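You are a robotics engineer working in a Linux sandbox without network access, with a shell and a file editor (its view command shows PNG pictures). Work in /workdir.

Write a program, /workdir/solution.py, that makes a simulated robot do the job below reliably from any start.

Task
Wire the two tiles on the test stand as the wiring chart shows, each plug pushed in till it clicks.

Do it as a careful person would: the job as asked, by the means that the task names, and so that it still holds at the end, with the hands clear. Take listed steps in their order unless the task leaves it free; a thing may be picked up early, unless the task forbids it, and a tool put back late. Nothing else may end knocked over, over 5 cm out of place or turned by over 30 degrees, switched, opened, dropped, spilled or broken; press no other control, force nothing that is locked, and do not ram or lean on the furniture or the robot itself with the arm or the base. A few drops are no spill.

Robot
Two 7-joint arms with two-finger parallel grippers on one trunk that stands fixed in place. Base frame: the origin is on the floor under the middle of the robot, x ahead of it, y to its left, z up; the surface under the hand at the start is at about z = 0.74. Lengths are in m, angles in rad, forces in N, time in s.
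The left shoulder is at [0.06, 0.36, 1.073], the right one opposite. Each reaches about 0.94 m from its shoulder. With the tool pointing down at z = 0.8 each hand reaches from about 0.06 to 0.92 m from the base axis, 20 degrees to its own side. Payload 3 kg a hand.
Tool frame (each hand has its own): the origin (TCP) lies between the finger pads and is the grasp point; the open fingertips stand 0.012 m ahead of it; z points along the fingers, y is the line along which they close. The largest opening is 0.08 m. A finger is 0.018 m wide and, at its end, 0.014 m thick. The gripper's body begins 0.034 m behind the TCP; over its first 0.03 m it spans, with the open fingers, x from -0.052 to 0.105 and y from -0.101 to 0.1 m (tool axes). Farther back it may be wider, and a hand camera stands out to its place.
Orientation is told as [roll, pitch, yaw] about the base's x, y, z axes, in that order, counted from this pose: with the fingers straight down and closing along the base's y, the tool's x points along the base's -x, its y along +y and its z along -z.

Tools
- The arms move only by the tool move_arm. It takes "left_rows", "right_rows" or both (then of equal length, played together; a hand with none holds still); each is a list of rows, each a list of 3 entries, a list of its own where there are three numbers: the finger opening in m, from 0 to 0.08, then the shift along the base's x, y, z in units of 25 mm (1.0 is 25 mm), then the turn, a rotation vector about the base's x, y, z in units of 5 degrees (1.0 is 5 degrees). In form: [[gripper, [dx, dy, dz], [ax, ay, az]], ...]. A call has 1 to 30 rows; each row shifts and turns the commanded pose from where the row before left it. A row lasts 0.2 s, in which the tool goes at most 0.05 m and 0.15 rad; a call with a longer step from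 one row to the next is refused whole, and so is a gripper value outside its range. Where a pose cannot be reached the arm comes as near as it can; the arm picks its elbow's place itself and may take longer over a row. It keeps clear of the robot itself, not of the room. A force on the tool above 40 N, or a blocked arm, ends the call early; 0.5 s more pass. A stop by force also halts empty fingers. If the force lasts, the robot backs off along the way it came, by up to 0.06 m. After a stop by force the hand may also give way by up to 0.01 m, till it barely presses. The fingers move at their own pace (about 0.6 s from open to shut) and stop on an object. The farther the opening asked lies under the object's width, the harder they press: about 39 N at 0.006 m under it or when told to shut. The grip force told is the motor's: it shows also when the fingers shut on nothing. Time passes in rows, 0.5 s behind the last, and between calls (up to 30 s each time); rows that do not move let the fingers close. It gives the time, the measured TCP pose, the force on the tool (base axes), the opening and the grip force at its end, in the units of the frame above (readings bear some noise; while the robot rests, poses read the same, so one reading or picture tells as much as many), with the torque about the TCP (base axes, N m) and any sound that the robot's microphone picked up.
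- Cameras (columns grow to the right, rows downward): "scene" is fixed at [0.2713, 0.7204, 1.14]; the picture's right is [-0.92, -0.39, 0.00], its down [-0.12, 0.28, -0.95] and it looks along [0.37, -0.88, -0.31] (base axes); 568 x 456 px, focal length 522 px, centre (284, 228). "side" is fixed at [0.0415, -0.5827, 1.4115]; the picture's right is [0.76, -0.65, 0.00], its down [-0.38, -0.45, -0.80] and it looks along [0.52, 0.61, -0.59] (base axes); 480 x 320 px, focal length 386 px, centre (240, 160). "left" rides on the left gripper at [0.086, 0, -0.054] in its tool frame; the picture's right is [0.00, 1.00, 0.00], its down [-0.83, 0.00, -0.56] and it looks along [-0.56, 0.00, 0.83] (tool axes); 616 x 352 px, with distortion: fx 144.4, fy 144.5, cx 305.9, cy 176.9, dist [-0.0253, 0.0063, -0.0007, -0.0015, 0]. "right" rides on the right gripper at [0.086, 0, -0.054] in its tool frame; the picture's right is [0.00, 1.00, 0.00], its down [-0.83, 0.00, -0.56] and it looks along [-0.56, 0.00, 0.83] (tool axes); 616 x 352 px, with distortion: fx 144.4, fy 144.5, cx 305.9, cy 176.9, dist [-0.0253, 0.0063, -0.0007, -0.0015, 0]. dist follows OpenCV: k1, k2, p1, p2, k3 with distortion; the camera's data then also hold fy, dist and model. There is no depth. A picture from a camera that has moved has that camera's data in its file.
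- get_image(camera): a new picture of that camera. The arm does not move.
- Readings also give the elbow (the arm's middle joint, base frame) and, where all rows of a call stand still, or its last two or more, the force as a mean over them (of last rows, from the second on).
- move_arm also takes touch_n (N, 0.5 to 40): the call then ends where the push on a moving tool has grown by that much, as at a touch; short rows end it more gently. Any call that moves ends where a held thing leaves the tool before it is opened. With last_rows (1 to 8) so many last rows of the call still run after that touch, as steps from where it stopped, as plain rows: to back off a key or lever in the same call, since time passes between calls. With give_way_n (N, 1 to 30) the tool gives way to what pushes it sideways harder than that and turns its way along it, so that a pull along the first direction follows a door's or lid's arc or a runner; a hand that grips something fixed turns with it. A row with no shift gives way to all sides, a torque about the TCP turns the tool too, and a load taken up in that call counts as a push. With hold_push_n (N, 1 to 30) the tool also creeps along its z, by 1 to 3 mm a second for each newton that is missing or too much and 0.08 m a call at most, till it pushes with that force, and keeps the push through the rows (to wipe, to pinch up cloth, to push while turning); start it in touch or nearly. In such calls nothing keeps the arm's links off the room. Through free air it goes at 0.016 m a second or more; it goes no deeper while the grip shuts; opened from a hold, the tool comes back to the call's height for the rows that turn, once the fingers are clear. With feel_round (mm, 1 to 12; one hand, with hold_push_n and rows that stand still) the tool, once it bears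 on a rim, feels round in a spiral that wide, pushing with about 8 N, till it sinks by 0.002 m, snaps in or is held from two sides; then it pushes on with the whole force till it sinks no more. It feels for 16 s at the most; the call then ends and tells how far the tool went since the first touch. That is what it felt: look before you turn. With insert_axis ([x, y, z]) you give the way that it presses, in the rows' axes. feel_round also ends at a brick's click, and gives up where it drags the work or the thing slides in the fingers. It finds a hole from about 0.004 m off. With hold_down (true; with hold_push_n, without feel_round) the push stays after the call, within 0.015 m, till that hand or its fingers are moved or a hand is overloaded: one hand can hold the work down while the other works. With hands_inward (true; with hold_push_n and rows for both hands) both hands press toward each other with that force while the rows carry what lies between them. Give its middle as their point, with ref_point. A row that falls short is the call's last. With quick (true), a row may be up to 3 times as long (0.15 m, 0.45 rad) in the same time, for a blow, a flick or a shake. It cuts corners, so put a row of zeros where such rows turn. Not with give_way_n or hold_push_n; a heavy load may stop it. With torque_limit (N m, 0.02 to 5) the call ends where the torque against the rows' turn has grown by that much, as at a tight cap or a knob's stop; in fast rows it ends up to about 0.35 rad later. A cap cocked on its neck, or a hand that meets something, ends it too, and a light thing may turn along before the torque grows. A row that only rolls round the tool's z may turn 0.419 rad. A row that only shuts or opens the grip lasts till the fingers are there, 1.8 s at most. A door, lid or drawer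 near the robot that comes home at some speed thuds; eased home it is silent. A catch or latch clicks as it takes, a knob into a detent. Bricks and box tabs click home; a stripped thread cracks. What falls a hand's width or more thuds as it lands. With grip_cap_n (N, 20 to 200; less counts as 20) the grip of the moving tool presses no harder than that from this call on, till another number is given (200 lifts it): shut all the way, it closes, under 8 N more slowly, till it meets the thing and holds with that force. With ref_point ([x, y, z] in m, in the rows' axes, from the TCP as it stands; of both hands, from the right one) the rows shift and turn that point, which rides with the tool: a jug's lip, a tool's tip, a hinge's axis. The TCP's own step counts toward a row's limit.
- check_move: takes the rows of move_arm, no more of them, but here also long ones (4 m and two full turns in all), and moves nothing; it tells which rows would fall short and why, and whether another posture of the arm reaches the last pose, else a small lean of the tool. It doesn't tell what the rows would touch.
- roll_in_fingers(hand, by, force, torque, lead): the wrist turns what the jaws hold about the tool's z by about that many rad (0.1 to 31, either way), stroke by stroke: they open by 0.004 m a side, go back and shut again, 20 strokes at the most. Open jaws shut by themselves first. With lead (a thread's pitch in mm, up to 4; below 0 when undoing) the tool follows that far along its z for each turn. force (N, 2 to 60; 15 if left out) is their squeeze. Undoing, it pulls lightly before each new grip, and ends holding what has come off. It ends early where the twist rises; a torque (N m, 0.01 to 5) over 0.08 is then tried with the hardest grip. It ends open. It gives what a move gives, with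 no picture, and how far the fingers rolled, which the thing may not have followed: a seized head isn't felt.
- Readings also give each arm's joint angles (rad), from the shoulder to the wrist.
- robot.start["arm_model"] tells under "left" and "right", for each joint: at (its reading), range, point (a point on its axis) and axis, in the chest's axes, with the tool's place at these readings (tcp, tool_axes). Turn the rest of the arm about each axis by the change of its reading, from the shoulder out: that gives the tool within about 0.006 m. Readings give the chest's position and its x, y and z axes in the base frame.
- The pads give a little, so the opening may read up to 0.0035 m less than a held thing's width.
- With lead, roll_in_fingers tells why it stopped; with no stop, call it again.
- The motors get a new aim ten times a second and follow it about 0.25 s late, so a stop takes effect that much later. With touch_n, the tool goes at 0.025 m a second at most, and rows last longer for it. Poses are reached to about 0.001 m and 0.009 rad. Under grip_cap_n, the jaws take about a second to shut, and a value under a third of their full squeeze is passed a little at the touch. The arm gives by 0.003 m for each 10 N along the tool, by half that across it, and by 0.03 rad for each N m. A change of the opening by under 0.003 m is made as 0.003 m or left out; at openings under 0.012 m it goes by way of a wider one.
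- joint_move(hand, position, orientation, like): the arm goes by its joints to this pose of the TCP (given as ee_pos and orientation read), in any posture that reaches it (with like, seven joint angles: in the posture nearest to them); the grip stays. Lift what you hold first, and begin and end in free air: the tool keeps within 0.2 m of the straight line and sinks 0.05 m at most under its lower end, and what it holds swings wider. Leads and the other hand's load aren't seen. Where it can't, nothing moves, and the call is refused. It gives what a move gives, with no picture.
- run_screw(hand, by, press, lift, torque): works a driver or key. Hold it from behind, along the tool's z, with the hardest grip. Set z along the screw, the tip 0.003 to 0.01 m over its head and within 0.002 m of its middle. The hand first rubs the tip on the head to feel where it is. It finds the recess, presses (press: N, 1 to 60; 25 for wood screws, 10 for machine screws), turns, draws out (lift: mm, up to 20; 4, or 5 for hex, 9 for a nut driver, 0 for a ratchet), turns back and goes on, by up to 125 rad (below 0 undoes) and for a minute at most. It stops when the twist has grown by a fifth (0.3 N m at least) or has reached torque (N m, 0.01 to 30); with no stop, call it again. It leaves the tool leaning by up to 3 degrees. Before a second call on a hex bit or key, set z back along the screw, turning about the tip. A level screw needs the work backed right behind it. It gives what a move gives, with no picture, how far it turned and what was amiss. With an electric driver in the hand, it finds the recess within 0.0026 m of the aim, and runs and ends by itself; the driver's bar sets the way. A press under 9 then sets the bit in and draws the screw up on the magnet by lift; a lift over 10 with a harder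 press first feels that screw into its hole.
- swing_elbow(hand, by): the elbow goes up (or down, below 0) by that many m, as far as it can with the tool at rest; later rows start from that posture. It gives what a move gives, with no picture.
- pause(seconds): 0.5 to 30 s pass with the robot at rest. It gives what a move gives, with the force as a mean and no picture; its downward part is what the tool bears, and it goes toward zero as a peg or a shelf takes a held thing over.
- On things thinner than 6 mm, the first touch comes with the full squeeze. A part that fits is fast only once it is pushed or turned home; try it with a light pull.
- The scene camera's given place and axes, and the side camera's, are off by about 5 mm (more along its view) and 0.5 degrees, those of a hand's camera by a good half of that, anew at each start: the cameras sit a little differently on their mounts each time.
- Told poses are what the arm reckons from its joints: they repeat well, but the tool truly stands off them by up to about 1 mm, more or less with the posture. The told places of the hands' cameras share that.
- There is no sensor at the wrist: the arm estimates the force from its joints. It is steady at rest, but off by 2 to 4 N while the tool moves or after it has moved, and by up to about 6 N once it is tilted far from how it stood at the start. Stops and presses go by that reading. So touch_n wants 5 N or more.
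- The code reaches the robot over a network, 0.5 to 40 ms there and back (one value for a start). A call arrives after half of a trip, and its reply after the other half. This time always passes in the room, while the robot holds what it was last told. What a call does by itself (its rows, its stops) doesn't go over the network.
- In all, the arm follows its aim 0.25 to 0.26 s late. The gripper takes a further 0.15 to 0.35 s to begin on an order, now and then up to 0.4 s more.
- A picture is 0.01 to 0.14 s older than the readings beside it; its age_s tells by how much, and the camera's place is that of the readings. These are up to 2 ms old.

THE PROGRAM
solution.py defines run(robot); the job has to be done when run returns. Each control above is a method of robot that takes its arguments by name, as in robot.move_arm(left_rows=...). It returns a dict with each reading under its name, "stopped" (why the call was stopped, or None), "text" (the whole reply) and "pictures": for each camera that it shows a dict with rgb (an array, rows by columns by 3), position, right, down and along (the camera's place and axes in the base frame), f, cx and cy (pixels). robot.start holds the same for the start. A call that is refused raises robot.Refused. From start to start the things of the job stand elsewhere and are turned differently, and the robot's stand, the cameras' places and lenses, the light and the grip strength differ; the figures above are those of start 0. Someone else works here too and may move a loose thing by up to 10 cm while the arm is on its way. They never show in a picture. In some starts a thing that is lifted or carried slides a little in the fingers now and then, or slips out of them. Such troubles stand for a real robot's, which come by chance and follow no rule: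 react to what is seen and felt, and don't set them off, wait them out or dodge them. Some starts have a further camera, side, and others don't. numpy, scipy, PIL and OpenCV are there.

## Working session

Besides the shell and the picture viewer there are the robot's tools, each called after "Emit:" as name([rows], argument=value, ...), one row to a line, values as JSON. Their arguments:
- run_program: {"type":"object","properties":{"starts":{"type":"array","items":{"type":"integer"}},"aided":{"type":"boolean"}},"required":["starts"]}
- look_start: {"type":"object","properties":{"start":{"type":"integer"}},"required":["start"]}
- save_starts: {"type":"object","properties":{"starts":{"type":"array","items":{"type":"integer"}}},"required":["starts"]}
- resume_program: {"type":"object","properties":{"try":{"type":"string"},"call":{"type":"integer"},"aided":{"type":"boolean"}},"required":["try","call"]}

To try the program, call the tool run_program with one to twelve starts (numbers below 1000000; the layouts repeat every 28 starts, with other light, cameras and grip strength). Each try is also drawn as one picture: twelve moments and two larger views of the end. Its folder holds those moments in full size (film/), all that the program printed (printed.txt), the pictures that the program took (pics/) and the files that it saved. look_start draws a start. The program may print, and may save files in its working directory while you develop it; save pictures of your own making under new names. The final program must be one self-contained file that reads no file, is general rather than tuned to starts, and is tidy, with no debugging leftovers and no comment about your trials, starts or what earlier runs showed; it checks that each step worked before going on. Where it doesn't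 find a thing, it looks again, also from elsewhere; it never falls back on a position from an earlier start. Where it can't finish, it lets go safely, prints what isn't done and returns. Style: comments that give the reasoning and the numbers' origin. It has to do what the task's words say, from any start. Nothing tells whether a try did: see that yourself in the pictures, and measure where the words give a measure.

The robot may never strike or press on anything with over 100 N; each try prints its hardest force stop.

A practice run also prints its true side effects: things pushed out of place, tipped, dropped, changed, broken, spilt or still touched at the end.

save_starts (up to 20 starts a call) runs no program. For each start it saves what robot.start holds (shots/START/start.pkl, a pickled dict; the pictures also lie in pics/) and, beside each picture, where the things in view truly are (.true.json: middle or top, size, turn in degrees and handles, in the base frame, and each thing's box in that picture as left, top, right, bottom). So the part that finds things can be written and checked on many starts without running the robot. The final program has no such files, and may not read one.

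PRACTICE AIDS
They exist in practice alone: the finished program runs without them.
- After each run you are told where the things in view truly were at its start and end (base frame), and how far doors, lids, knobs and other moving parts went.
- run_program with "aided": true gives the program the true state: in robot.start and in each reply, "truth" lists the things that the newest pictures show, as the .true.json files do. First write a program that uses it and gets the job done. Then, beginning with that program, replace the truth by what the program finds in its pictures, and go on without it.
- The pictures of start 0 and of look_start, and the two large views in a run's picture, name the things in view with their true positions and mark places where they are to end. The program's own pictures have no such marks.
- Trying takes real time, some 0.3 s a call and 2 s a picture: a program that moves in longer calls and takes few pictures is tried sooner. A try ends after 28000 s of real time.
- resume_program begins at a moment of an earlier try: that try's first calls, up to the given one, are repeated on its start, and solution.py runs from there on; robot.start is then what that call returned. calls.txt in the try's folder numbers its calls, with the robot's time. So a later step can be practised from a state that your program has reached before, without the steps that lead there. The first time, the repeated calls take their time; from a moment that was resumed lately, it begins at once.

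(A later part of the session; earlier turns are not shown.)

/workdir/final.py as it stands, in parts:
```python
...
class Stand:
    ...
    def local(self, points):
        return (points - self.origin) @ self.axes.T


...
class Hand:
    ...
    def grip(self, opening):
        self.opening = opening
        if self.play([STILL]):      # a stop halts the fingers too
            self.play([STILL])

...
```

View /workdir/runs/022_start39/film.png

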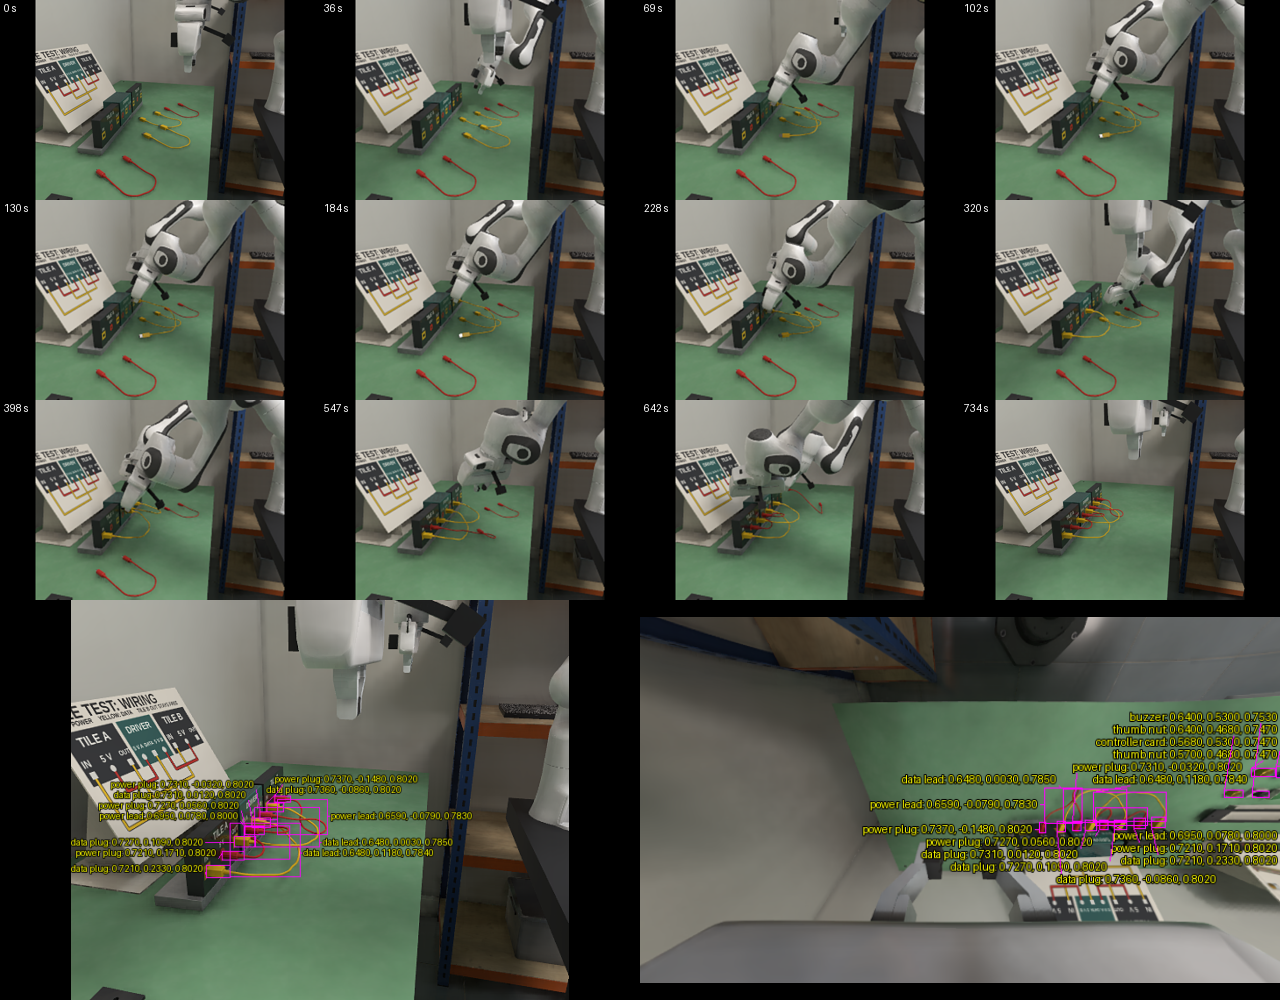

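Emit:
run_program(starts=[44,45,46,47,48,77,50,51,52,53,54,55])

```text
start 44: the program ran to its end; ended at 620 s after 416 calls; force stops 0; side effects: none; picture: runs/023_start44/film.png
truly, at the start (base frame, m): power lead middle [0.651, 0.275, 0.743]; power plug middle [0.757, 0.275, 0.747], turned -117.0 degrees; power plug middle [0.714, 0.189, 0.747], turned -117.0 degrees; data lead middle [0.574, 0.004, 0.744]; data plug middle [0.656, 0.078, 0.747], turned -67.0 degrees; data plug middle [0.677, -0.013, 0.747], turned -73.0 degrees; data lead middle [0.592, -0.099, 0.743]; data plug middle [0.696, -0.082, 0.747], turned -107.0 degrees; data plug middle [0.671, -0.174, 0.747], turned -108.0 degrees; power lead middle [0.516, -0.261, 0.743]; power plug middle [0.596, -0.193, 0.747], turned -76.0 degrees; power plug middle [0.619, -0.286, 0.747], turned -76.0 degrees; thumb nut middle [0.62, 0.418, 0.747], turned -90.0 degrees; thumb nut middle [0.69, 0.418, 0.747], turned -90.0 degrees; controller card middle [0.618, 0.48, 0.747], turned -90.0 degrees; buzzer middle [0.69, 0.48, 0.753], turned -90.0 degrees
truly, at the end (base frame, m): power lead middle [0.697, 0.053, 0.815]; power plug middle [0.754, 0.026, 0.802], turned 91.0 degrees; power plug middle [0.754, 0.142, 0.802], turned -89.0 degrees; data lead middle [0.678, 0.094, 0.782]; data plug middle [0.757, 0.204, 0.802], turned -88.0 degrees; data plug middle [0.754, -0.017, 0.802], turned -93.0 degrees; data lead middle [0.681, -0.014, 0.78]; data plug middle [0.754, -0.115, 0.802], turned -92.0 degrees; data plug middle [0.756, 0.08, 0.802], turned -90.0 degrees; power lead middle [0.676, -0.106, 0.787]; power plug middle [0.751, -0.177, 0.802], turned -92.0 degrees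; power plug middle [0.752, -0.062, 0.802], turned -90.0 degrees; thumb nut middle [0.62, 0.418, 0.747], turned -90.0 degrees; controller card middle [0.618, 0.48, 0.747], turned -90.0 degrees; sign surround middle [0.53, 0.585, 0.752], turned -90.0 degrees; red dot matrix block middle [0.618, 0.545, 0.747], turned -80.0 degrees
All four leads clicked home.

start 45: the program ran to its end; ended at 538 s after 369 calls; force stops 0; side effects: none; picture: runs/023_start45/film.png
truly, at the start (base frame, m): power lead middle [0.482, 0.159, 0.743]; power plug middle [0.571, 0.217, 0.747], turned -84.0 degrees; power plug middle [0.581, 0.122, 0.747], turned -84.0 degrees; data lead middle [0.565, 0.0, 0.744]; data plug middle [0.67, 0.025, 0.747], turned -103.0 degrees; data plug middle [0.648, -0.069, 0.747], turned -103.0 degrees; data lead middle [0.558, -0.068, 0.743]; data plug middle [0.656, -0.023, 0.747], turned -92.0 degrees; data plug middle [0.653, -0.119, 0.747], turned -91.0 degrees; power lead middle [0.531, -0.192, 0.743]; power plug middle [0.637, -0.189, 0.747], turned -115.0 degrees; power plug middle [0.597, -0.276, 0.747], turned -115.0 degrees; thumb nut middle [0.64, 0.468, 0.747], turned -90.0 degrees; thumb nut middle [0.57, 0.468, 0.747], turned -90.0 degrees; buzzer middle [0.64, 0.53, 0.753], turned -90.0 degrees; controller card middle [0.568, 0.53, 0.747], turned -90.0 degrees
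truly, at the end (base frame, m): power lead middle [0.62, 0.117, 0.786]; power plug middle [0.711, 0.175, 0.802], turned -89.0 degrees; power plug middle [0.713, 0.059, 0.802], turned -89.0 degrees; data lead middle [0.644, 0.127, 0.78]; data plug middle [0.715, 0.016, 0.802], turned -91.0 degrees; data plug middle [0.711, 0.237, 0.802], turned -88.0 degrees; data lead middle [0.632, 0.013, 0.784]; data plug middle [0.714, 0.113, 0.802], turned -88.0 degrees; data plug middle [0.717, -0.083, 0.802], turned -90.0 degrees; power lead middle [0.641, -0.074, 0.785]; power plug middle [0.717, -0.145, 0.802], turned -90.0 degrees; power plug middle [0.715, -0.029, 0.802], turned -89.0 degrees; thumb nut middle [0.57, 0.468, 0.747], turned -90.0 degrees; controller card middle [0.568, 0.53, 0.747], turned -90.0 degrees; thumb nut middle [0.64, 0.468, 0.747], turned -90.0 degrees; buzzer middle [0.64, 0.53, 0.753], turned -90.0 degrees
All four leads clicked home.

start 46: the program ran to its end; ended at 661 s after 434 calls; force stops 1, the hardest at 40 N; side effects: none; picture: runs/023_start46/film.png
truly, at the start (base frame, m): power lead middle [0.483, 0.108, 0.744]; power plug middle [0.571, 0.167, 0.747], turned -81.0 degrees; power plug middle [0.583, 0.073, 0.747], turned -85.0 degrees; data lead middle [0.547, 0.098, 0.743]; data plug middle [0.652, 0.115, 0.747], turned -107.0 degrees; data plug middle [0.626, 0.023, 0.747], turned -105.0 degrees; data lead middle [0.567, -0.09, 0.743]; data plug middle [0.655, -0.028, 0.747], turned -81.0 degrees; data plug middle [0.67, -0.123, 0.747], turned -81.0 degrees; power lead middle [0.451, -0.127, 0.743]; power plug middle [0.557, -0.125, 0.747], turned -116.0 degrees; power plug middle [0.515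, -0.212, 0.747], turned -116.0 degrees; thumb nut middle [0.57, 0.418, 0.747], turned -90.0 degrees; thumb nut middle [0.64, 0.418, 0.747], turned -90.0 degrees; buzzer middle [0.64, 0.48, 0.753], turned -90.0 degrees; controller card middle [0.568, 0.48, 0.747], turned -90.0 degrees
truly, at the end (base frame, m): power lead middle [0.643, 0.126, 0.778]; power plug middle [0.739, 0.178, 0.802], turned -95.0 degrees; power plug middle [0.728, 0.063, 0.802], turned -96.0 degrees; data lead middle [0.661, 0.136, 0.78]; data plug middle [0.747, 0.239, 0.802], turned -94.0 degrees; data plug middle [0.726, 0.019, 0.802], turned -97.0 degrees; data lead middle [0.644, 0.024, 0.78]; data plug middle [0.735, 0.115, 0.802], turned -93.0 degrees; data plug middle [0.717, -0.079, 0.802], turned -96.0 degrees; power lead middle [0.623, -0.075, 0.784]; power plug middle [0.721, -0.025, 0.802], turned -95.0 degrees; power plug middle [0.709, -0.141, 0.802], turned -95.0 degrees; thumb nut middle [0.57, 0.418, 0.747], turned -90.0 degrees; controller card middle [0.568, 0.48, 0.747], turned -90.0 degrees; sign surround middle [0.48, 0.585, 0.752], turned -90.0 degrees; red dot matrix block middle [0.568, 0.545, 0.747], turned -80.0 degrees
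tile A 5V - driver 5V A: the fingers missed the cord
All four leads clicked home.

start 47: the program ran to its end; ended at 548 s after 376 calls; force stops 0; side effects: none; picture: runs/023_start47/film.png
truly, at the start (base frame, m): power lead middle [0.571, 0.284, 0.743]; power plug middle [0.664, 0.335, 0.747], turned -88.0 degrees; power plug middle [0.668, 0.239, 0.747], turned -88.0 degrees; data lead middle [0.505, 0.09, 0.743]; data plug middle [0.612, 0.101, 0.747], turned -111.0 degrees; data plug middle [0.578, 0.011, 0.747], turned -111.0 degrees; data lead middle [0.581, -0.077, 0.743]; data plug middle [0.68, -0.035, 0.747], turned -93.0 degrees; data plug middle [0.674, -0.131, 0.747], turned -93.0 degrees; power lead middle [0.479, -0.178, 0.743]; power plug middle [0.582, -0.153, 0.747], turned -103.0 degrees; power plug middle [0.561, -0.246, 0.747], turned -103.0 degrees; tile test stand middle [0.776, 0.009, 0.801], turned -88.0 degrees; thumb nut middle [0.57, 0.468, 0.747], turned -90.0 degrees; wiring chart middle [0.961, 0.003, 0.898], turned -88.0 degrees
truly, at the end (base frame, m): power lead middle [0.636, 0.111, 0.791]; power plug middle [0.717, 0.052, 0.802], turned -90.0 degrees; power plug middle [0.714, 0.167, 0.802], turned -86.0 degrees; data lead middle [0.639, 0.116, 0.783]; data plug middle [0.713, 0.229, 0.802], turned -86.0 degrees; data plug middle [0.721, 0.008, 0.802], turned -90.0 degrees; data lead middle [0.637, 0.006, 0.784]; data plug middle [0.718, 0.105, 0.802], turned -87.0 degrees; data plug middle [0.724, -0.09, 0.802], turned -89.0 degrees; power lead middle [0.645, -0.085, 0.789]; power plug middle [0.724, -0.152, 0.802], turned -90.0 degrees; power plug middle [0.72, -0.037, 0.802], turned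 -87.0 degrees; thumb nut middle [0.57, 0.468, 0.747], turned -90.0 degrees; controller card middle [0.568, 0.53, 0.747], turned -90.0 degrees; thumb nut middle [0.64, 0.468, 0.747], turned -90.0 degrees; buzzer middle [0.64, 0.53, 0.753], turned -90.0 degrees
All four leads clicked home.

start 48: the program ran to its end; ended at 541 s after 363 calls; force stops 1, the hardest at 40 N; side effects: none; picture: runs/023_start48/film.png
truly, at the start (base frame, m): power lead middle [0.418, 0.228, 0.743]; power plug middle [0.523, 0.24, 0.747], turned -110.0 degrees; power plug middle [0.49, 0.15, 0.747], turned -110.0 degrees; data lead middle [0.505, 0.078, 0.743]; data plug middle [0.612, 0.088, 0.747], turned -111.0 degrees; data plug middle [0.577, -0.002, 0.747], turned -111.0 degrees; data lead middle [0.524, -0.193, 0.743]; data plug middle [0.599, -0.115, 0.747], turned -70.0 degrees; data plug middle [0.631, -0.206, 0.747], turned -70.0 degrees; power lead middle [0.549, -0.317, 0.743]; power plug middle [0.648, -0.278, 0.747], turned -95.0 degrees; power plug middle [0.639, -0.374, 0.747], turned -95.0 degrees; tile test stand middle [0.745, -0.033, 0.801], turned -92.0 degrees; thumb nut middle [0.59, 0.418, 0.747], turned -90.0 degrees; wiring chart middle [0.916, -0.029, 0.898], turned -91.0 degrees; thumb nut middle [0.52, 0.418, 0.747], turned -90.0 degrees
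truly, at the end (base frame, m): power lead middle [0.613, 0.067, 0.79]; power plug middle [0.689, 0.014, 0.802], turned -94.0 degrees; power plug middle [0.693, 0.128, 0.802], turned -90.0 degrees; data lead middle [0.614, 0.082, 0.786]; data plug middle [0.696, 0.19, 0.802], turned -90.0 degrees; data plug middle [0.69, -0.03, 0.802], turned -94.0 degrees; data lead middle [0.618, -0.026, 0.778]; data plug middle [0.687, -0.129, 0.802], turned -93.0 degrees; data plug middle [0.693, 0.067, 0.802], turned -91.0 degrees; power lead middle [0.609, -0.119, 0.786]; power plug middle [0.683, -0.19, 0.802], turned -93.0 degrees; power plug middle [0.686, -0.075, 0.801], turned -91.0 degrees; thumb nut middle [0.52, 0.418, 0.747], turned -90.0 degrees; controller card middle [0.518, 0.48, 0.747], turned -90.0 degrees; buzzer middle [0.59, 0.48, 0.753], turned -90.0 degrees; thumb nut middle [0.59, 0.418, 0.747], turned -90.0 degrees
All four leads clicked home.

start 77: the program ran to its end; ended at 589 s after 387 calls; force stops 0; side effects: none; picture: runs/023_start77/film.png
truly, at the start (base frame, m): power lead middle [0.479, 0.217, 0.743]; power plug middle [0.562, 0.283, 0.747], turned -78.0 degrees; power plug middle [0.582, 0.19, 0.747], turned -78.0 degrees; data lead middle [0.45, -0.03, 0.743]; data plug middle [0.541, 0.028, 0.747], turned -84.0 degrees; data plug middle [0.55, -0.067, 0.747], turned -84.0 degrees; data lead middle [0.462, -0.095, 0.744]; data plug middle [0.545, -0.026, 0.747], turned -77.0 degrees; data plug middle [0.567, -0.119, 0.747], turned -76.0 degrees; power lead middle [0.42, -0.278, 0.743]; power plug middle [0.47, -0.184, 0.747], turned -55.0 degrees; power plug middle [0.525, -0.263, 0.747], turned -55.0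 degrees; tile test stand middle [0.704, 0.029, 0.801], turned -93.0 degrees; thumb nut middle [0.54, 0.468, 0.747], turned -90.0 degrees; wiring chart middle [0.879, 0.02, 0.898], turned -90.0 degrees; thumb nut middle [0.47, 0.468, 0.747], turned -90.0 degrees
truly, at the end (base frame, m): power lead middle [0.574, 0.134, 0.786]; power plug middle [0.65, 0.077, 0.802], turned -95.0 degrees; power plug middle [0.657, 0.191, 0.802], turned -91.0 degrees; data lead middle [0.589, 0.146, 0.78]; data plug middle [0.649, 0.033, 0.802], turned -95.0 degrees; data plug middle [0.662, 0.253, 0.802], turned -93.0 degrees; data lead middle [0.566, 0.038, 0.784]; data plug middle [0.655, 0.129, 0.802], turned -92.0 degrees; data plug middle [0.644, -0.065, 0.802], turned -95.0 degrees; power lead middle [0.565, -0.054, 0.788]; power plug middle [0.639, -0.127, 0.802], turned -95.0 degrees; power plug middle [0.644, -0.012, 0.802], turned -93.0 degrees; thumb nut middle [0.47, 0.468, 0.747], turned -90.0 degrees; thumb nut middle [0.54, 0.468, 0.747], turned -90.0 degrees; controller card middle [0.468, 0.53, 0.747], turned -90.0 degrees; buzzer middle [0.54, 0.53, 0.753], turned -90.0 degrees
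All four leads clicked home.

start 50: the program ran to its end; ended at 601 s after 416 calls; force stops 0; side effects: none; picture: runs/023_start50/film.png
truly, at the start (base frame, m): power lead middle [0.584, 0.25, 0.743]; power plug middle [0.639, 0.341, 0.747], turned -58.0 degrees; power plug middle [0.69, 0.26, 0.747], turned -58.0 degrees; data lead middle [0.571, 0.064, 0.743]; data plug middle [0.647, 0.141, 0.747], turned -71.0 degrees; data plug middle [0.678, 0.051, 0.747], turned -71.0 degrees; data lead middle [0.606, -0.083, 0.743]; data plug middle [0.699, -0.048, 0.747], turned -87.0 degrees; data plug middle [0.704, -0.144, 0.747], turned -87.0 degrees; power lead middle [0.468, -0.116, 0.743]; power plug middle [0.562, -0.065, 0.747], turned -88.0 degrees; power plug middle [0.564, -0.161, 0.747], turned -88.0 degrees; thumb nut middle [0.57, 0.468, 0.747], turned -90.0 degrees; thumb nut middle [0.64, 0.468, 0.747], turned -90.0 degrees; controller card middle [0.568, 0.53, 0.747], turned -90.0 degrees; buzzer middle [0.64, 0.53, 0.753], turned -90.0 degrees
truly, at the end (base frame, m): power lead middle [0.661, 0.073, 0.786]; power plug middle [0.738, 0.019, 0.802], turned -92.0 degrees; power plug middle [0.738, 0.134, 0.802], turned -87.0 degrees; data lead middle [0.663, 0.087, 0.78]; data plug middle [0.74, 0.196, 0.802], turned -87.0 degrees; data plug middle [0.741, -0.025, 0.802], turned -92.0 degrees; data lead middle [0.66, -0.02, 0.78]; data plug middle [0.741, 0.072, 0.802], turned -88.0 degrees; data plug middle [0.742, -0.123, 0.802], turned -90.0 degrees; power lead middle [0.649, -0.128, 0.783]; power plug middle [0.74, -0.069, 0.802], turned -90.0 degrees; power plug middle [0.741, -0.185, 0.802], turned -90.0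 degrees; thumb nut middle [0.57, 0.468, 0.747], turned -90.0 degrees; controller card middle [0.568, 0.53, 0.747], turned -90.0 degrees; thumb nut middle [0.64, 0.468, 0.747], turned -90.0 degrees; buzzer middle [0.64, 0.53, 0.753], turned -90.0 degrees
All four leads clicked home.

start 51: the program ran to its end; ended at 519 s after 367 calls; force stops 1, the hardest at 40 N; side effects: none; picture: runs/023_start51/film.png
truly, at the start (base frame, m): power lead middle [0.524, 0.274, 0.743]; power plug middle [0.63, 0.271, 0.747], turned -119.0 degrees; power plug middle [0.584, 0.186, 0.747], turned -118.0 degrees; data lead middle [0.555, 0.071, 0.743]; data plug middle [0.639, 0.139, 0.747], turned -77.0 degrees; data plug middle [0.66, 0.045, 0.747], turned -77.0 degrees; data lead middle [0.547, -0.115, 0.743]; data plug middle [0.62, -0.036, 0.747], turned -69.0 degrees; data plug middle [0.654, -0.126, 0.747], turned -69.0 degrees; power lead middle [0.608, -0.335, 0.743]; power plug middle [0.667, -0.247, 0.747], turned -61.0 degrees; power plug middle [0.714, -0.33, 0.747], turned -61.0 degrees; tile test stand middle [0.772, -0.004, 0.801], turned -86.0 degrees; thumb nut middle [0.57, 0.468, 0.747], turned -90.0 degrees
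truly, at the end (base frame, m): power lead middle [0.631, 0.084, 0.789]; power plug middle [0.712, 0.037, 0.802], turned -88.0 degrees; power plug middle [0.705, 0.151, 0.802], turned -84.0 degrees; data lead middle [0.632, 0.097, 0.783]; data plug middle [0.703, 0.213, 0.802], turned -84.0 degrees; data plug middle [0.717, -0.007, 0.802], turned -88.0 degrees; data lead middle [0.633, -0.013, 0.785]; data plug middle [0.711, 0.09, 0.802], turned -85.0 degrees; data plug middle [0.724, -0.105, 0.802], turned -88.0 degrees; power lead middle [0.645, -0.103, 0.783]; power plug middle [0.726, -0.167, 0.802], turned -88.0 degrees; power plug middle [0.719, -0.052, 0.802], turned -86.0 degrees; thumb nut middle [0.57, 0.468, 0.747], turned -90.0 degrees; controller card middle [0.568, 0.53, 0.747], turned -90.0 degrees; thumb nut middle [0.64, 0.468, 0.747], turned -90.0 degrees; buzzer middle [0.64, 0.53, 0.753], turned -90.0 degrees
All four leads clicked home.

start 52: the program ran to its end; ended at 586 s after 396 calls; force stops 0; side effects: none; picture: runs/023_start52/film.png
truly, at the start (base frame, m): power lead middle [0.559, 0.133, 0.743]; power plug middle [0.65, 0.189, 0.747], turned -85.0 degrees; power plug middle [0.657, 0.093, 0.747], turned -85.0 degrees; data lead middle [0.591, -0.017, 0.743]; data plug middle [0.686, 0.034, 0.747], turned -88.0 degrees; data plug middle [0.689, -0.062, 0.747], turned -88.0 degrees; data lead middle [0.549, -0.184, 0.743]; data plug middle [0.623, -0.106, 0.747], turned -70.0 degrees; data plug middle [0.656, -0.196, 0.747], turned -70.0 degrees; power lead middle [0.479, -0.227, 0.744]; power plug middle [0.582, -0.185, 0.747], turned -88.0 degrees; power plug middle [0.566, -0.281, 0.747],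 turned -91.0 degrees; thumb nut middle [0.57, 0.368, 0.747], turned -90.0 degrees; thumb nut middle [0.64, 0.368, 0.747], turned -90.0 degrees; buzzer middle [0.64, 0.43, 0.753], turned -90.0 degrees; controller card middle [0.568, 0.43, 0.747], turned -90.0 degrees
truly, at the end (base frame, m): power lead middle [0.657, 0.002, 0.787]; power plug middle [0.733, -0.051, 0.802], turned -94.0 degrees; power plug middle [0.736, 0.063, 0.802], turned -89.0 degrees; data lead middle [0.66, 0.017, 0.782]; data plug middle [0.74, 0.125, 0.802], turned -90.0 degrees; data plug middle [0.734, -0.095, 0.802], turned -93.0 degrees; data lead middle [0.651, -0.094, 0.782]; data plug middle [0.736, 0.002, 0.802], turned -90.0 degrees; data plug middle [0.732, -0.193, 0.802], turned -92.0 degrees; power lead middle [0.637, -0.196, 0.785]; power plug middle [0.731, -0.14, 0.803], turned -91.0 degrees; power plug middle [0.727, -0.256, 0.802], turned -92.0 degrees; controller card middle [0.568, 0.43, 0.747], turned -90.0 degrees; sign surround middle [0.48, 0.535, 0.752], turned -90.0 degrees; thumb nut middle [0.57, 0.368, 0.747], turned -90.0 degrees; red dot matrix block middle [0.568, 0.495, 0.747], turned -80.0 degrees
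All four leads clicked home.

start 53: the program ran to its end; ended at 575 s after 394 calls; force stops 1, the hardest at 40 N; side effects: none; picture: runs/023_start53/film.png
truly, at the start (base frame, m): power lead middle [0.563, 0.242, 0.743]; power plug middle [0.669, 0.241, 0.747], turned -118.0 degrees; power plug middle [0.624, 0.156, 0.747], turned -118.0 degrees; data lead middle [0.584, 0.048, 0.743]; data plug middle [0.675, 0.105, 0.747], turned -84.0 degrees; data plug middle [0.684, 0.01, 0.747], turned -84.0 degrees; data lead middle [0.579, -0.111, 0.743]; data plug middle [0.683, -0.081, 0.747], turned -100.0 degrees; data plug middle [0.666, -0.175, 0.747], turned -100.0 degrees; power lead middle [0.596, -0.192, 0.744]; power plug middle [0.677, -0.123, 0.747], turned -76.0 degrees; power plug middle [0.7, -0.216, 0.747], turned -76.0 degrees
truly, at the end (base frame, m): power lead middle [0.684, 0.06, 0.789]; power plug middle [0.767, 0.012, 0.802], turned -87.0 degrees; power plug middle [0.758, 0.126, 0.802], turned -83.0 degrees; data lead middle [0.687, 0.071, 0.781]; data plug middle [0.755, 0.188, 0.802], turned -83.0 degrees; data plug middle [0.772, -0.032, 0.802], turned -87.0 degrees; data lead middle [0.689, -0.04, 0.782]; data plug middle [0.764, 0.064, 0.802], turned -84.0 degrees; data plug middle [0.78, -0.13, 0.802], turned -86.0 degrees; power lead middle [0.686, -0.142, 0.785]; power plug middle [0.774, -0.077, 0.802], turned -86.0 degrees; power plug middle [0.782, -0.192, 0.802], turned -86.0 degrees; thumb nut middle [0.62, 0.418, 0.747], turned -90.0 degrees; controller card middle [0.618, 0.48, 0.747], turned -90.0 degrees; sign surround middle [0.53, 0.585, 0.752], turned -90.0 degrees; red dot matrix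 block middle [0.618, 0.545, 0.747], turned -80.0 degrees
All four leads clicked home.

start 54: the program ran to its end; ended at 573 s after 384 calls; force stops 0; side effects: none; picture: runs/023_start54/film.png
truly, at the start (base frame, m): power lead middle [0.508, 0.141, 0.743]; power plug middle [0.598, 0.203, 0.747], turned -81.0 degrees; power plug middle [0.605, 0.107, 0.747], turned -81.0 degrees; data lead middle [0.542, 0.13, 0.744]; data plug middle [0.645, 0.162, 0.747], turned -99.0 degrees; data plug middle [0.63, 0.067, 0.747], turned -98.0 degrees; data lead middle [0.553, -0.054, 0.743]; data plug middle [0.636, 0.015, 0.747], turned -77.0 degrees; data plug middle [0.658, -0.078, 0.747], turned -77.0 degrees; power lead middle [0.514, -0.168, 0.743]; power plug middle [0.569, -0.077, 0.747], turned -57.0 degrees; power plug middle [0.62, -0.157, 0.747], turned -58.0 degrees; thumb nut middle [0.57, 0.468, 0.747], turned -90.0 degrees; thumb nut middle [0.64, 0.468, 0.747], turned -90.0 degrees; controller card middle [0.568, 0.53, 0.747], turned -90.0 degrees; tile test stand middle [0.796, 0.067, 0.801], turned -95.0 degrees
truly, at the end (base frame, m): power lead middle [0.656, 0.182, 0.786]; power plug middle [0.754, 0.231, 0.802], turned -95.0 degrees; power plug middle [0.743, 0.116, 0.802], turned -95.0 degrees; data lead middle [0.673, 0.19, 0.785]; data plug middle [0.762, 0.293, 0.802], turned -93.0 degrees; data plug middle [0.741, 0.073, 0.802], turned -98.0 degrees; data lead middle [0.674, 0.077, 0.778]; data plug middle [0.733, -0.025, 0.802], turned -97.0 degrees; data plug middle [0.75, 0.169, 0.802], turned -94.0 degrees; power lead middle [0.638, -0.026, 0.785]; power plug middle [0.735, 0.029, 0.802], turned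 -95.0 degrees; power plug middle [0.725, -0.087, 0.802], turned -95.0 degrees; thumb nut middle [0.57, 0.468, 0.747], turned -90.0 degrees; controller card middle [0.568, 0.53, 0.747], turned -90.0 degrees; thumb nut middle [0.64, 0.468, 0.747], turned -90.0 degrees; buzzer middle [0.64, 0.53, 0.753], turned -90.0 degrees
All four leads clicked home.

start 55: the program ran to its end; ended at 675 s after 428 calls; force stops 0; side effects: none; picture: runs/023_start55/film.png
truly, at the start (base frame, m): power lead middle [0.458, 0.155, 0.743]; power plug middle [0.547, 0.213, 0.747], turned -83.0 degrees; power plug middle [0.558, 0.118, 0.747], turned -83.0 degrees; data lead middle [0.548, 0.092, 0.743]; data plug middle [0.636, 0.117, 0.747], turned -93.0 degrees; data plug middle [0.631, 0.021, 0.747], turned -93.0 degrees; data lead middle [0.562, -0.082, 0.743]; data plug middle [0.662, -0.043, 0.747], turned -95.0 degrees; data plug middle [0.654, -0.139, 0.747], turned -95.0 degrees; power lead middle [0.554, -0.304, 0.743]; power plug middle [0.609, -0.213, 0.747], turned -58.0 degrees; power plug middle [0.66, -0.295, 0.747], turned -58.0 degrees; thumb nut middle [0.57, 0.468, 0.747], turned -90.0 degrees; thumb nut middle [0.64, 0.468, 0.747], turned -90.0 degrees; controller card middle [0.568, 0.53, 0.747], turned -90.0 degrees; tile test stand middle [0.792, 0.069, 0.801], turned -90.0 degrees
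truly, at the end (base frame, m): power lead middle [0.657, 0.192, 0.805]; power plug middle [0.735, 0.114, 0.802], turned -92.0 degrees; power plug middle [0.735, 0.228, 0.802], turned -82.0 degrees; data lead middle [0.666, 0.184, 0.779]; data plug middle [0.737, 0.29, 0.802], turned -88.0 degrees; data plug middle [0.736, 0.07, 0.802], turned -92.0 degrees; data lead middle [0.667, 0.071, 0.774]; data plug middle [0.737, -0.029, 0.802], turned -92.0 degrees; data plug middle [0.737, 0.167, 0.802], turned -89.0 degrees; power lead middle [0.659, -0.021, 0.783]; power plug middle [0.735, -0.091, 0.802], turned -92.0 degrees; power plug middle [0.735, 0.025, 0.802], turned -89.0 degrees; thumb nut middle [0.57, 0.468, 0.747], turned -90.0 degrees; controller card middle [0.568, 0.53, 0.747], turned -90.0 degrees; thumb nut middle [0.64, 0.468, 0.747], turned -90.0 degrees; buzzer middle [0.64, 0.53, 0.753], turned -90.0 degrees
tile A 5V - driver 5V A: the fingers missed the cord
tile A 5V - driver 5V A: the fingers missed the cord
tile A 5V - driver 5V A: the fingers missed the cord
tile A 5V - driver 5V A: neither hand can get at the plug or its cord
All four leads clicked home.
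```

```bash
cd /workdir; cat > mc.py <<'E'
import sys,cv2,glob,numpy as np
run,cols,sc=sys.argv[1],int(sys.argv[2]),float(sys.argv[3]); x0,y0,x1,y1=map(int,sys.argv[4].split(',')); T=[]
for n in sys.argv[5:]:
    p=glob.glob(f'{run}/pics/{int(n):03d}_*.png')[0]; im=cv2.resize(cv2.imread(p)[::-1,::-1][y0:y1,x0:x1],None,fx=sc,fy=sc,interpolation=cv2.INTER_CUBIC)
    cv2.putText(im,p.split('/')[-1][:-4],(5,20),0,0.6,(255,255,255),2); T.append(im)
while len(T)%cols: T.append(T[0]*0)
cv2.imwrite('v/m.png',np.vstack([np.hstack(T[i:i+cols]) for i in range(0,len(T),cols)]))
E
python3 mc.py runs/022_start39 3 4 245,70,375,190 61 65 71 96 123 152 180 203 247
```

```text
(no output)
```

View /workdir/v/m.png

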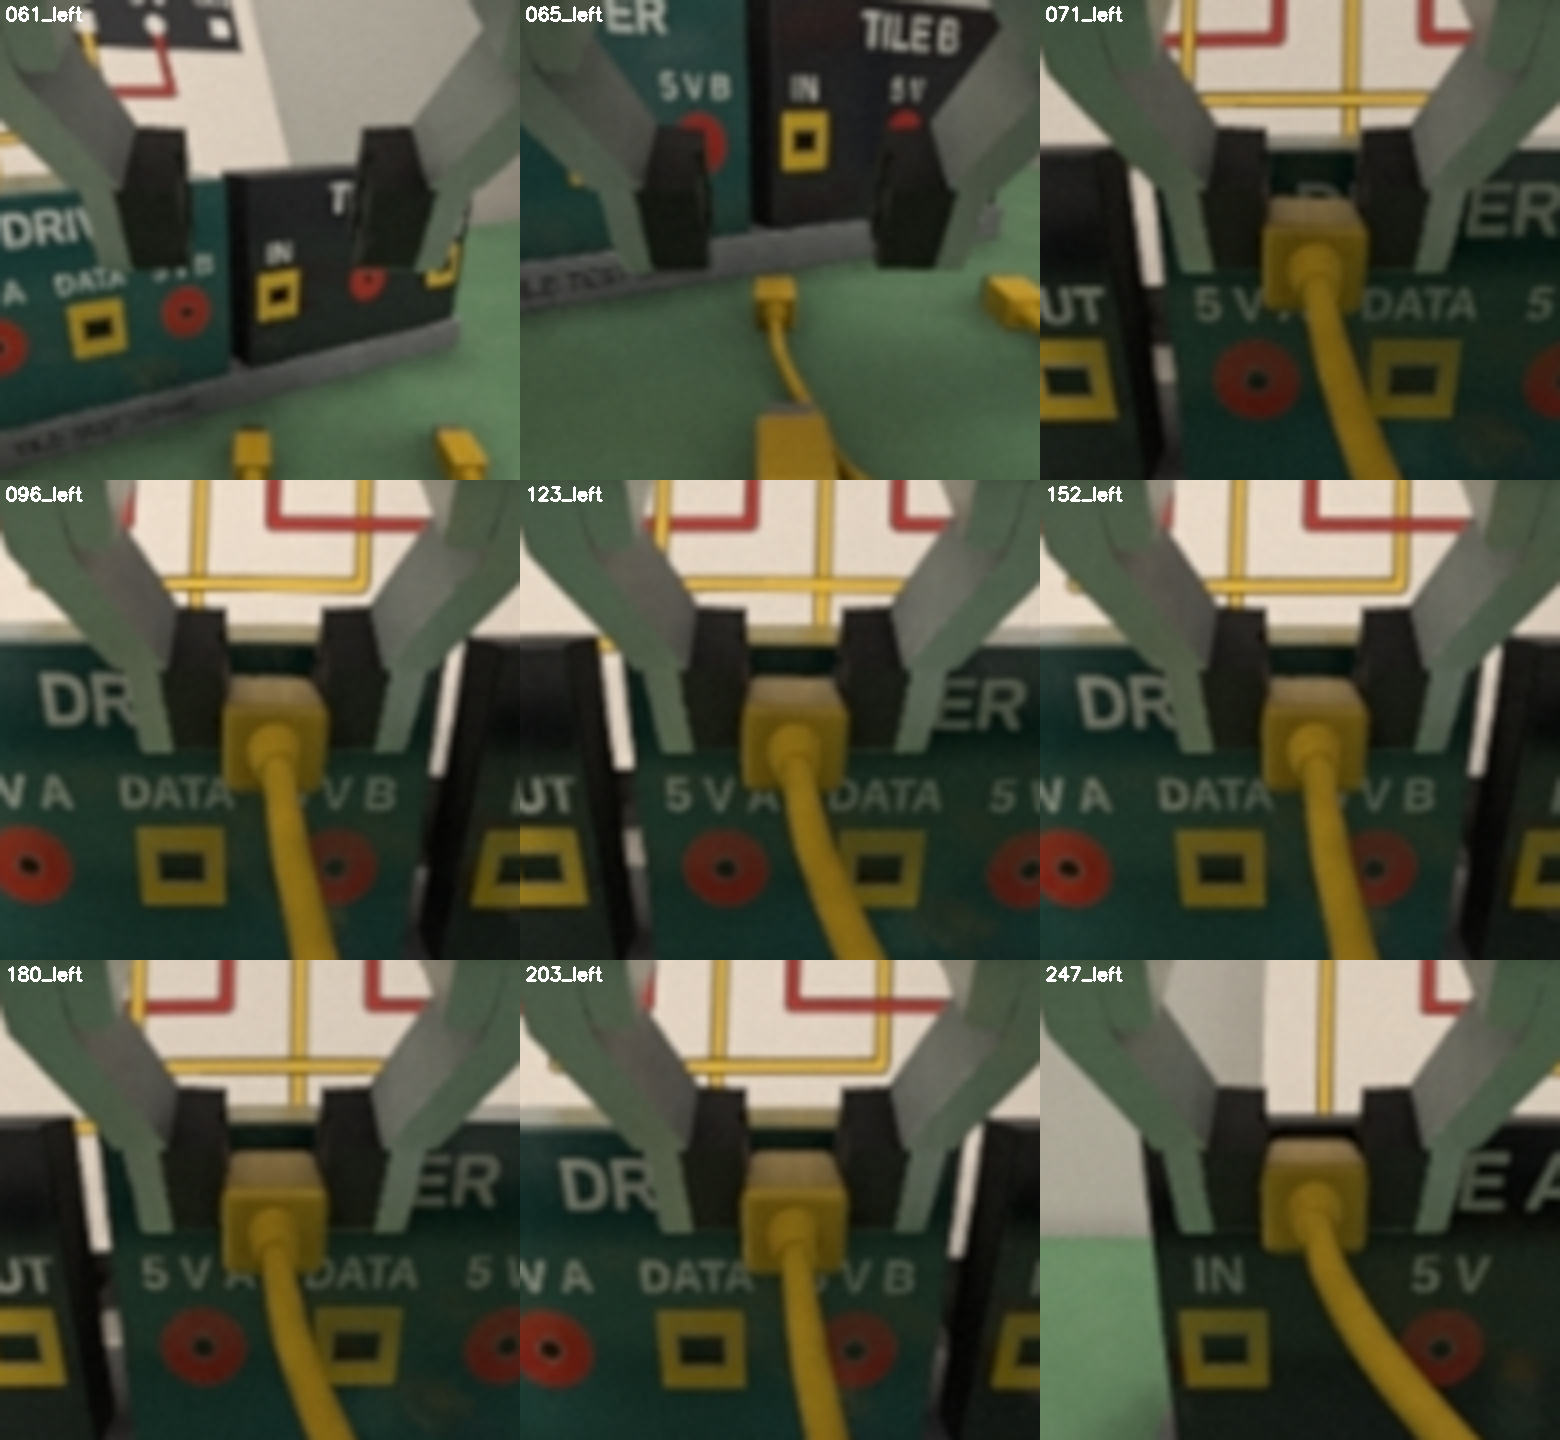

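```bash
cd /workdir; cat src/dev.py; cat calls.py; cat tp.py; cat pf.py
```

```text
import pickle
DEV = True
LOG = []
def TAG(*a): LOG.append(('tag', a, None))
class Spy:
    """dev only: logs every call"""
    def __init__(s, r): s._r = r; s.start = r.start; s.Refused = r.Refused; LOG.append(('start', {}, r.start))
    def __getattr__(s, n):
        def f(**k):
            out = getattr(s._r, n)(**k); LOG.append((n, k, out))
            return out
        return f
_run = run
def run(robot):
    np.set_printoptions(precision=4, suppress=True, linewidth=220)
    try: _run(Spy(robot))
    finally: pickle.dump(LOG, open('log.pkl', 'wb'))
import sys,pickle,numpy as np
np.set_printoptions(precision=3,suppress=True,linewidth=220)
L=pickle.load(open(sys.argv[1]+'/log.pkl','rb')); a,b=int(sys.argv[2]),int(sys.argv[3]); i=0
for n,k,r in L[1:]:
    if n=='tag':
        if a<=i<=b and k[0]!='pic': print('   #',*[str(x)[:60] for x in k])
        continue
    i+=1
    if not a<=i<=b: continue
    if n=='get_image':
        st=[(t['centre'],t['yaw'],t['tilt']) for t in r.get('truth',[]) if 'stand' in t['name']]; print(i,'pic',k['camera'],st); continue
    h=k.get('hand') or ('left' if 'left_rows' in k else 'right')
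    if h+'_ee_pos' in r: print(i,n[:5],h[0],np.array(r[h+'_ee_pos']),np.array(r[h+'_force']).round(0),r[h+'_width'],r.get('heard',''),(r['stopped'] or '')[:80])
import pickle,sys,numpy as np
np.set_printoptions(precision=1,suppress=True,linewidth=220)
# truth of the held plug in the true stand frame at each call
L=[(n,k,x) for n,k,x in pickle.load(open(sys.argv[1]+'/log.pkl','rb'))[1:] if n!='tag']; h=sys.argv[4]; S=None
for i,(n,k,x) in enumerate(L,1):
    if h+'_ee_pos' in x: R=x
    for t in x.get('truth',[]):
        if t['name']=='tile test stand': S=t
    if int(sys.argv[2])<=i<=int(sys.argv[3]) and n!='get_image':
        p=np.array(R[h+'_ee_pos']); T=[t for t in x.get('truth',[]) if t['name'].endswith('plug')]
        t=min(T,key=lambda t:np.linalg.norm(np.array(t['centre'])-p))
        print(i,p*1e3,np.degrees(R[h+'_orientation']),np.array(R[h+'_force']).round(),'plug',np.array(t['centre'])*1e3,t['yaw'],t['tilt'],'stand',np.array(S['centre'])*1e3,S['yaw'],S['tilt'],x.get('heard',''))
import sys,pickle,numpy as np
np.set_printoptions(precision=0,suppress=True,linewidth=200)
for run in sys.argv[1:]:
    L=pickle.load(open(run+'/log.pkl','rb')); h=[k for n,k,r in L if n=='tag' and k[0]=='cal'][-1][5]; A=np.array([[np.sin(h),-np.cos(h),0],[-np.cos(h),-np.sin(h),0],[0,0,1]]); seq=None; out=[]
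    for n,k,r in L:
        if n=='tag' and k[0]=='held': col=k[1][0]
        if n=='tag' and k==('pic','front'): seq=[]; rest=last
        elif n=='tag' and k[0]=='push':
            F=np.array(seq); i=F[:,1].argmax(); j=min(2,len(F)-1); out.append('%s%s %.0f(%.0f %.0f|%.0f %.0f)'%(col,'-+'[k[1]],F[i,1],F[j,0],F[j,2],F[i,0],F[i,2])); seq=None
        elif n=='move_arm':
            hand='left' if 'left_rows' in k else 'right'; last=A@r[hand+'_force']
            if seq is not None and np.any(k[hand+'_rows'][0][1]): seq.append(last-rest)
    print(run[5:],' '.join(out))
```

```bash
cd /workdir; cat > spy.py <<'E'


import pickle, sys
LOG = []
class Spy:
    def __init__(s, r): s._r = r; s.start = r.start; s.Refused = r.Refused; LOG.append(('start', {}, r.start))
    def __getattr__(s, n):
        def f(**k):
            out = getattr(s._r, n)(**k); LOG.append((n, k, out))
            return out
        return f
def _wrap(name, brief):
    old = getattr(Job, name)
    def new(self, *a, **k):
        LOG.append(('tag', (name, *brief(self, *a, **k)), None)); out = old(self, *a, **k)
        if name in ('push_home', 'carry', 'rake', 'drag'): LOG.append(('tag', (name + '=', out), None))
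        return out
    setattr(Job, name, new)
_wrap('push_home', lambda s, hand, front, *a: (hand.name, hand.stand.origin, hand.stand.heading, front[0], a))
_wrap('connect', lambda s, hand, site, grip, socket, onward: (socket, np.degrees(grip[:2]).round()))
for _n in ('carry', 'rake', 'drag'): _wrap(_n, lambda s, site: (site.plug.colour, s.stand.local(site.plug.centre).round(3), round(np.degrees(site.plug.heading))))
_run = run
def run(robot):
    try: _run(Spy(robot))
    finally: pickle.dump(LOG, open('log.pkl', 'wb'))
E
cat final.py spy.py > solution.py; python3 -c "import solution"
```

```text
(no output)
```

Emit:
run_program(starts=[39,55], aided=true)

```text
start 39: the program ran to its end; ended at 808 s after 544 calls; force stops 1, the hardest at 40 N; side effects: none; picture: runs/024_start39/film.png
truly, at the start (base frame, m): power lead middle [0.581, 0.353, 0.743]; power plug middle [0.687, 0.35, 0.747], turned -118.0 degrees; power plug middle [0.642, 0.266, 0.747], turned -118.0 degrees; data lead middle [0.519, 0.102, 0.743]; data plug middle [0.627, 0.101, 0.747], turned -117.0 degrees; data plug middle [0.583, 0.015, 0.747], turned -117.0 degrees; data lead middle [0.578, -0.045, 0.743]; data plug middle [0.69, -0.038, 0.747], turned -118.0 degrees; data plug middle [0.645, -0.123, 0.747], turned -118.0 degrees; power lead middle [0.509, -0.178, 0.743]; power plug middle [0.614, -0.194, 0.747], turned -126.0 degrees; power plug middle [0.558, -0.272, 0.747], turned -126.0 degrees; thumb nut middle [0.57, 0.468, 0.747], turned -90.0 degrees; thumb nut middle [0.64, 0.468, 0.747], turned -90.0 degrees; controller card middle [0.568, 0.53, 0.747], turned -90.0 degrees
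truly, at the end (base frame, m): power lead middle [0.692, 0.076, 0.801]; power plug middle [0.726, 0.056, 0.802], turned -84.0 degrees; power plug middle [0.721, 0.171, 0.802], turned -86.0 degrees; data lead middle [0.648, 0.119, 0.783]; data plug middle [0.721, 0.233, 0.802], turned -85.0 degrees; data plug middle [0.731, 0.012, 0.802], turned -90.0 degrees; data lead middle [0.647, 0.003, 0.786]; data plug middle [0.727, 0.109, 0.802], turned -86.0 degrees; data plug middle [0.736, -0.086, 0.802], turned -89.0 degrees; power lead middle [0.658, -0.08, 0.784]; power plug middle [0.736, -0.148, 0.802], turned -89.0 degrees; power plug middle [0.732, -0.032, 0.802], turned -88.0 degrees; thumb nut middle [0.57, 0.468, 0.747], turned -90.0 degrees; controller card middle [0.568, 0.53, 0.747], turned -90.0 degrees; thumb nut middle [0.64, 0.468, 0.747], turned -90.0 degrees; buzzer middle [0.64, 0.53, 0.753], turned -90.0 degrees
tile A IN - driver DATA: the plug does not go in
All four leads clicked home.

start 55: the program ran to its end; ended at 639 s after 409 calls; force stops 0; side effects: none; picture: runs/024_start55/film.png
truly, at the start (base frame, m): power lead middle [0.458, 0.155, 0.743]; power plug middle [0.547, 0.213, 0.747], turned -83.0 degrees; power plug middle [0.558, 0.118, 0.747], turned -83.0 degrees; data lead middle [0.548, 0.092, 0.743]; data plug middle [0.636, 0.117, 0.747], turned -93.0 degrees; data plug middle [0.631, 0.021, 0.747], turned -93.0 degrees; data lead middle [0.562, -0.082, 0.743]; data plug middle [0.662, -0.043, 0.747], turned -95.0 degrees; data plug middle [0.654, -0.139, 0.747], turned -95.0 degrees; power lead middle [0.554, -0.304, 0.743]; power plug middle [0.609, -0.213, 0.747], turned -58.0 degrees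; power plug middle [0.66, -0.295, 0.747], turned -58.0 degrees; thumb nut middle [0.57, 0.468, 0.747], turned -90.0 degrees; thumb nut middle [0.64, 0.468, 0.747], turned -90.0 degrees; controller card middle [0.568, 0.53, 0.747], turned -90.0 degrees; tile test stand middle [0.792, 0.069, 0.801], turned -90.0 degrees
truly, at the end (base frame, m): power lead middle [0.657, 0.179, 0.789]; power plug middle [0.735, 0.113, 0.802], turned -91.0 degrees; power plug middle [0.735, 0.228, 0.802], turned -88.0 degrees; data lead middle [0.664, 0.184, 0.782]; data plug middle [0.737, 0.29, 0.802], turned -88.0 degrees; data plug middle [0.736, 0.07, 0.802], turned -92.0 degrees; data lead middle [0.665, 0.072, 0.776]; data plug middle [0.737, -0.028, 0.802], turned -92.0 degrees; data plug middle [0.736, 0.166, 0.802], turned -89.0 degrees; power lead middle [0.661, -0.018, 0.786]; power plug middle [0.736, -0.091, 0.802], turned -91.0 degrees; power plug middle [0.735, 0.025, 0.802], turned -90.0 degrees; thumb nut middle [0.57, 0.468, 0.747], turned -90.0 degrees; controller card middle [0.568, 0.53, 0.747], turned -90.0 degrees; thumb nut middle [0.64, 0.468, 0.747], turned -90.0 degrees; buzzer middle [0.64, 0.53, 0.753], turned -90.0 degrees
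tile A 5V - driver 5V A: the fingers missed the cord
All four leads clicked home.
```

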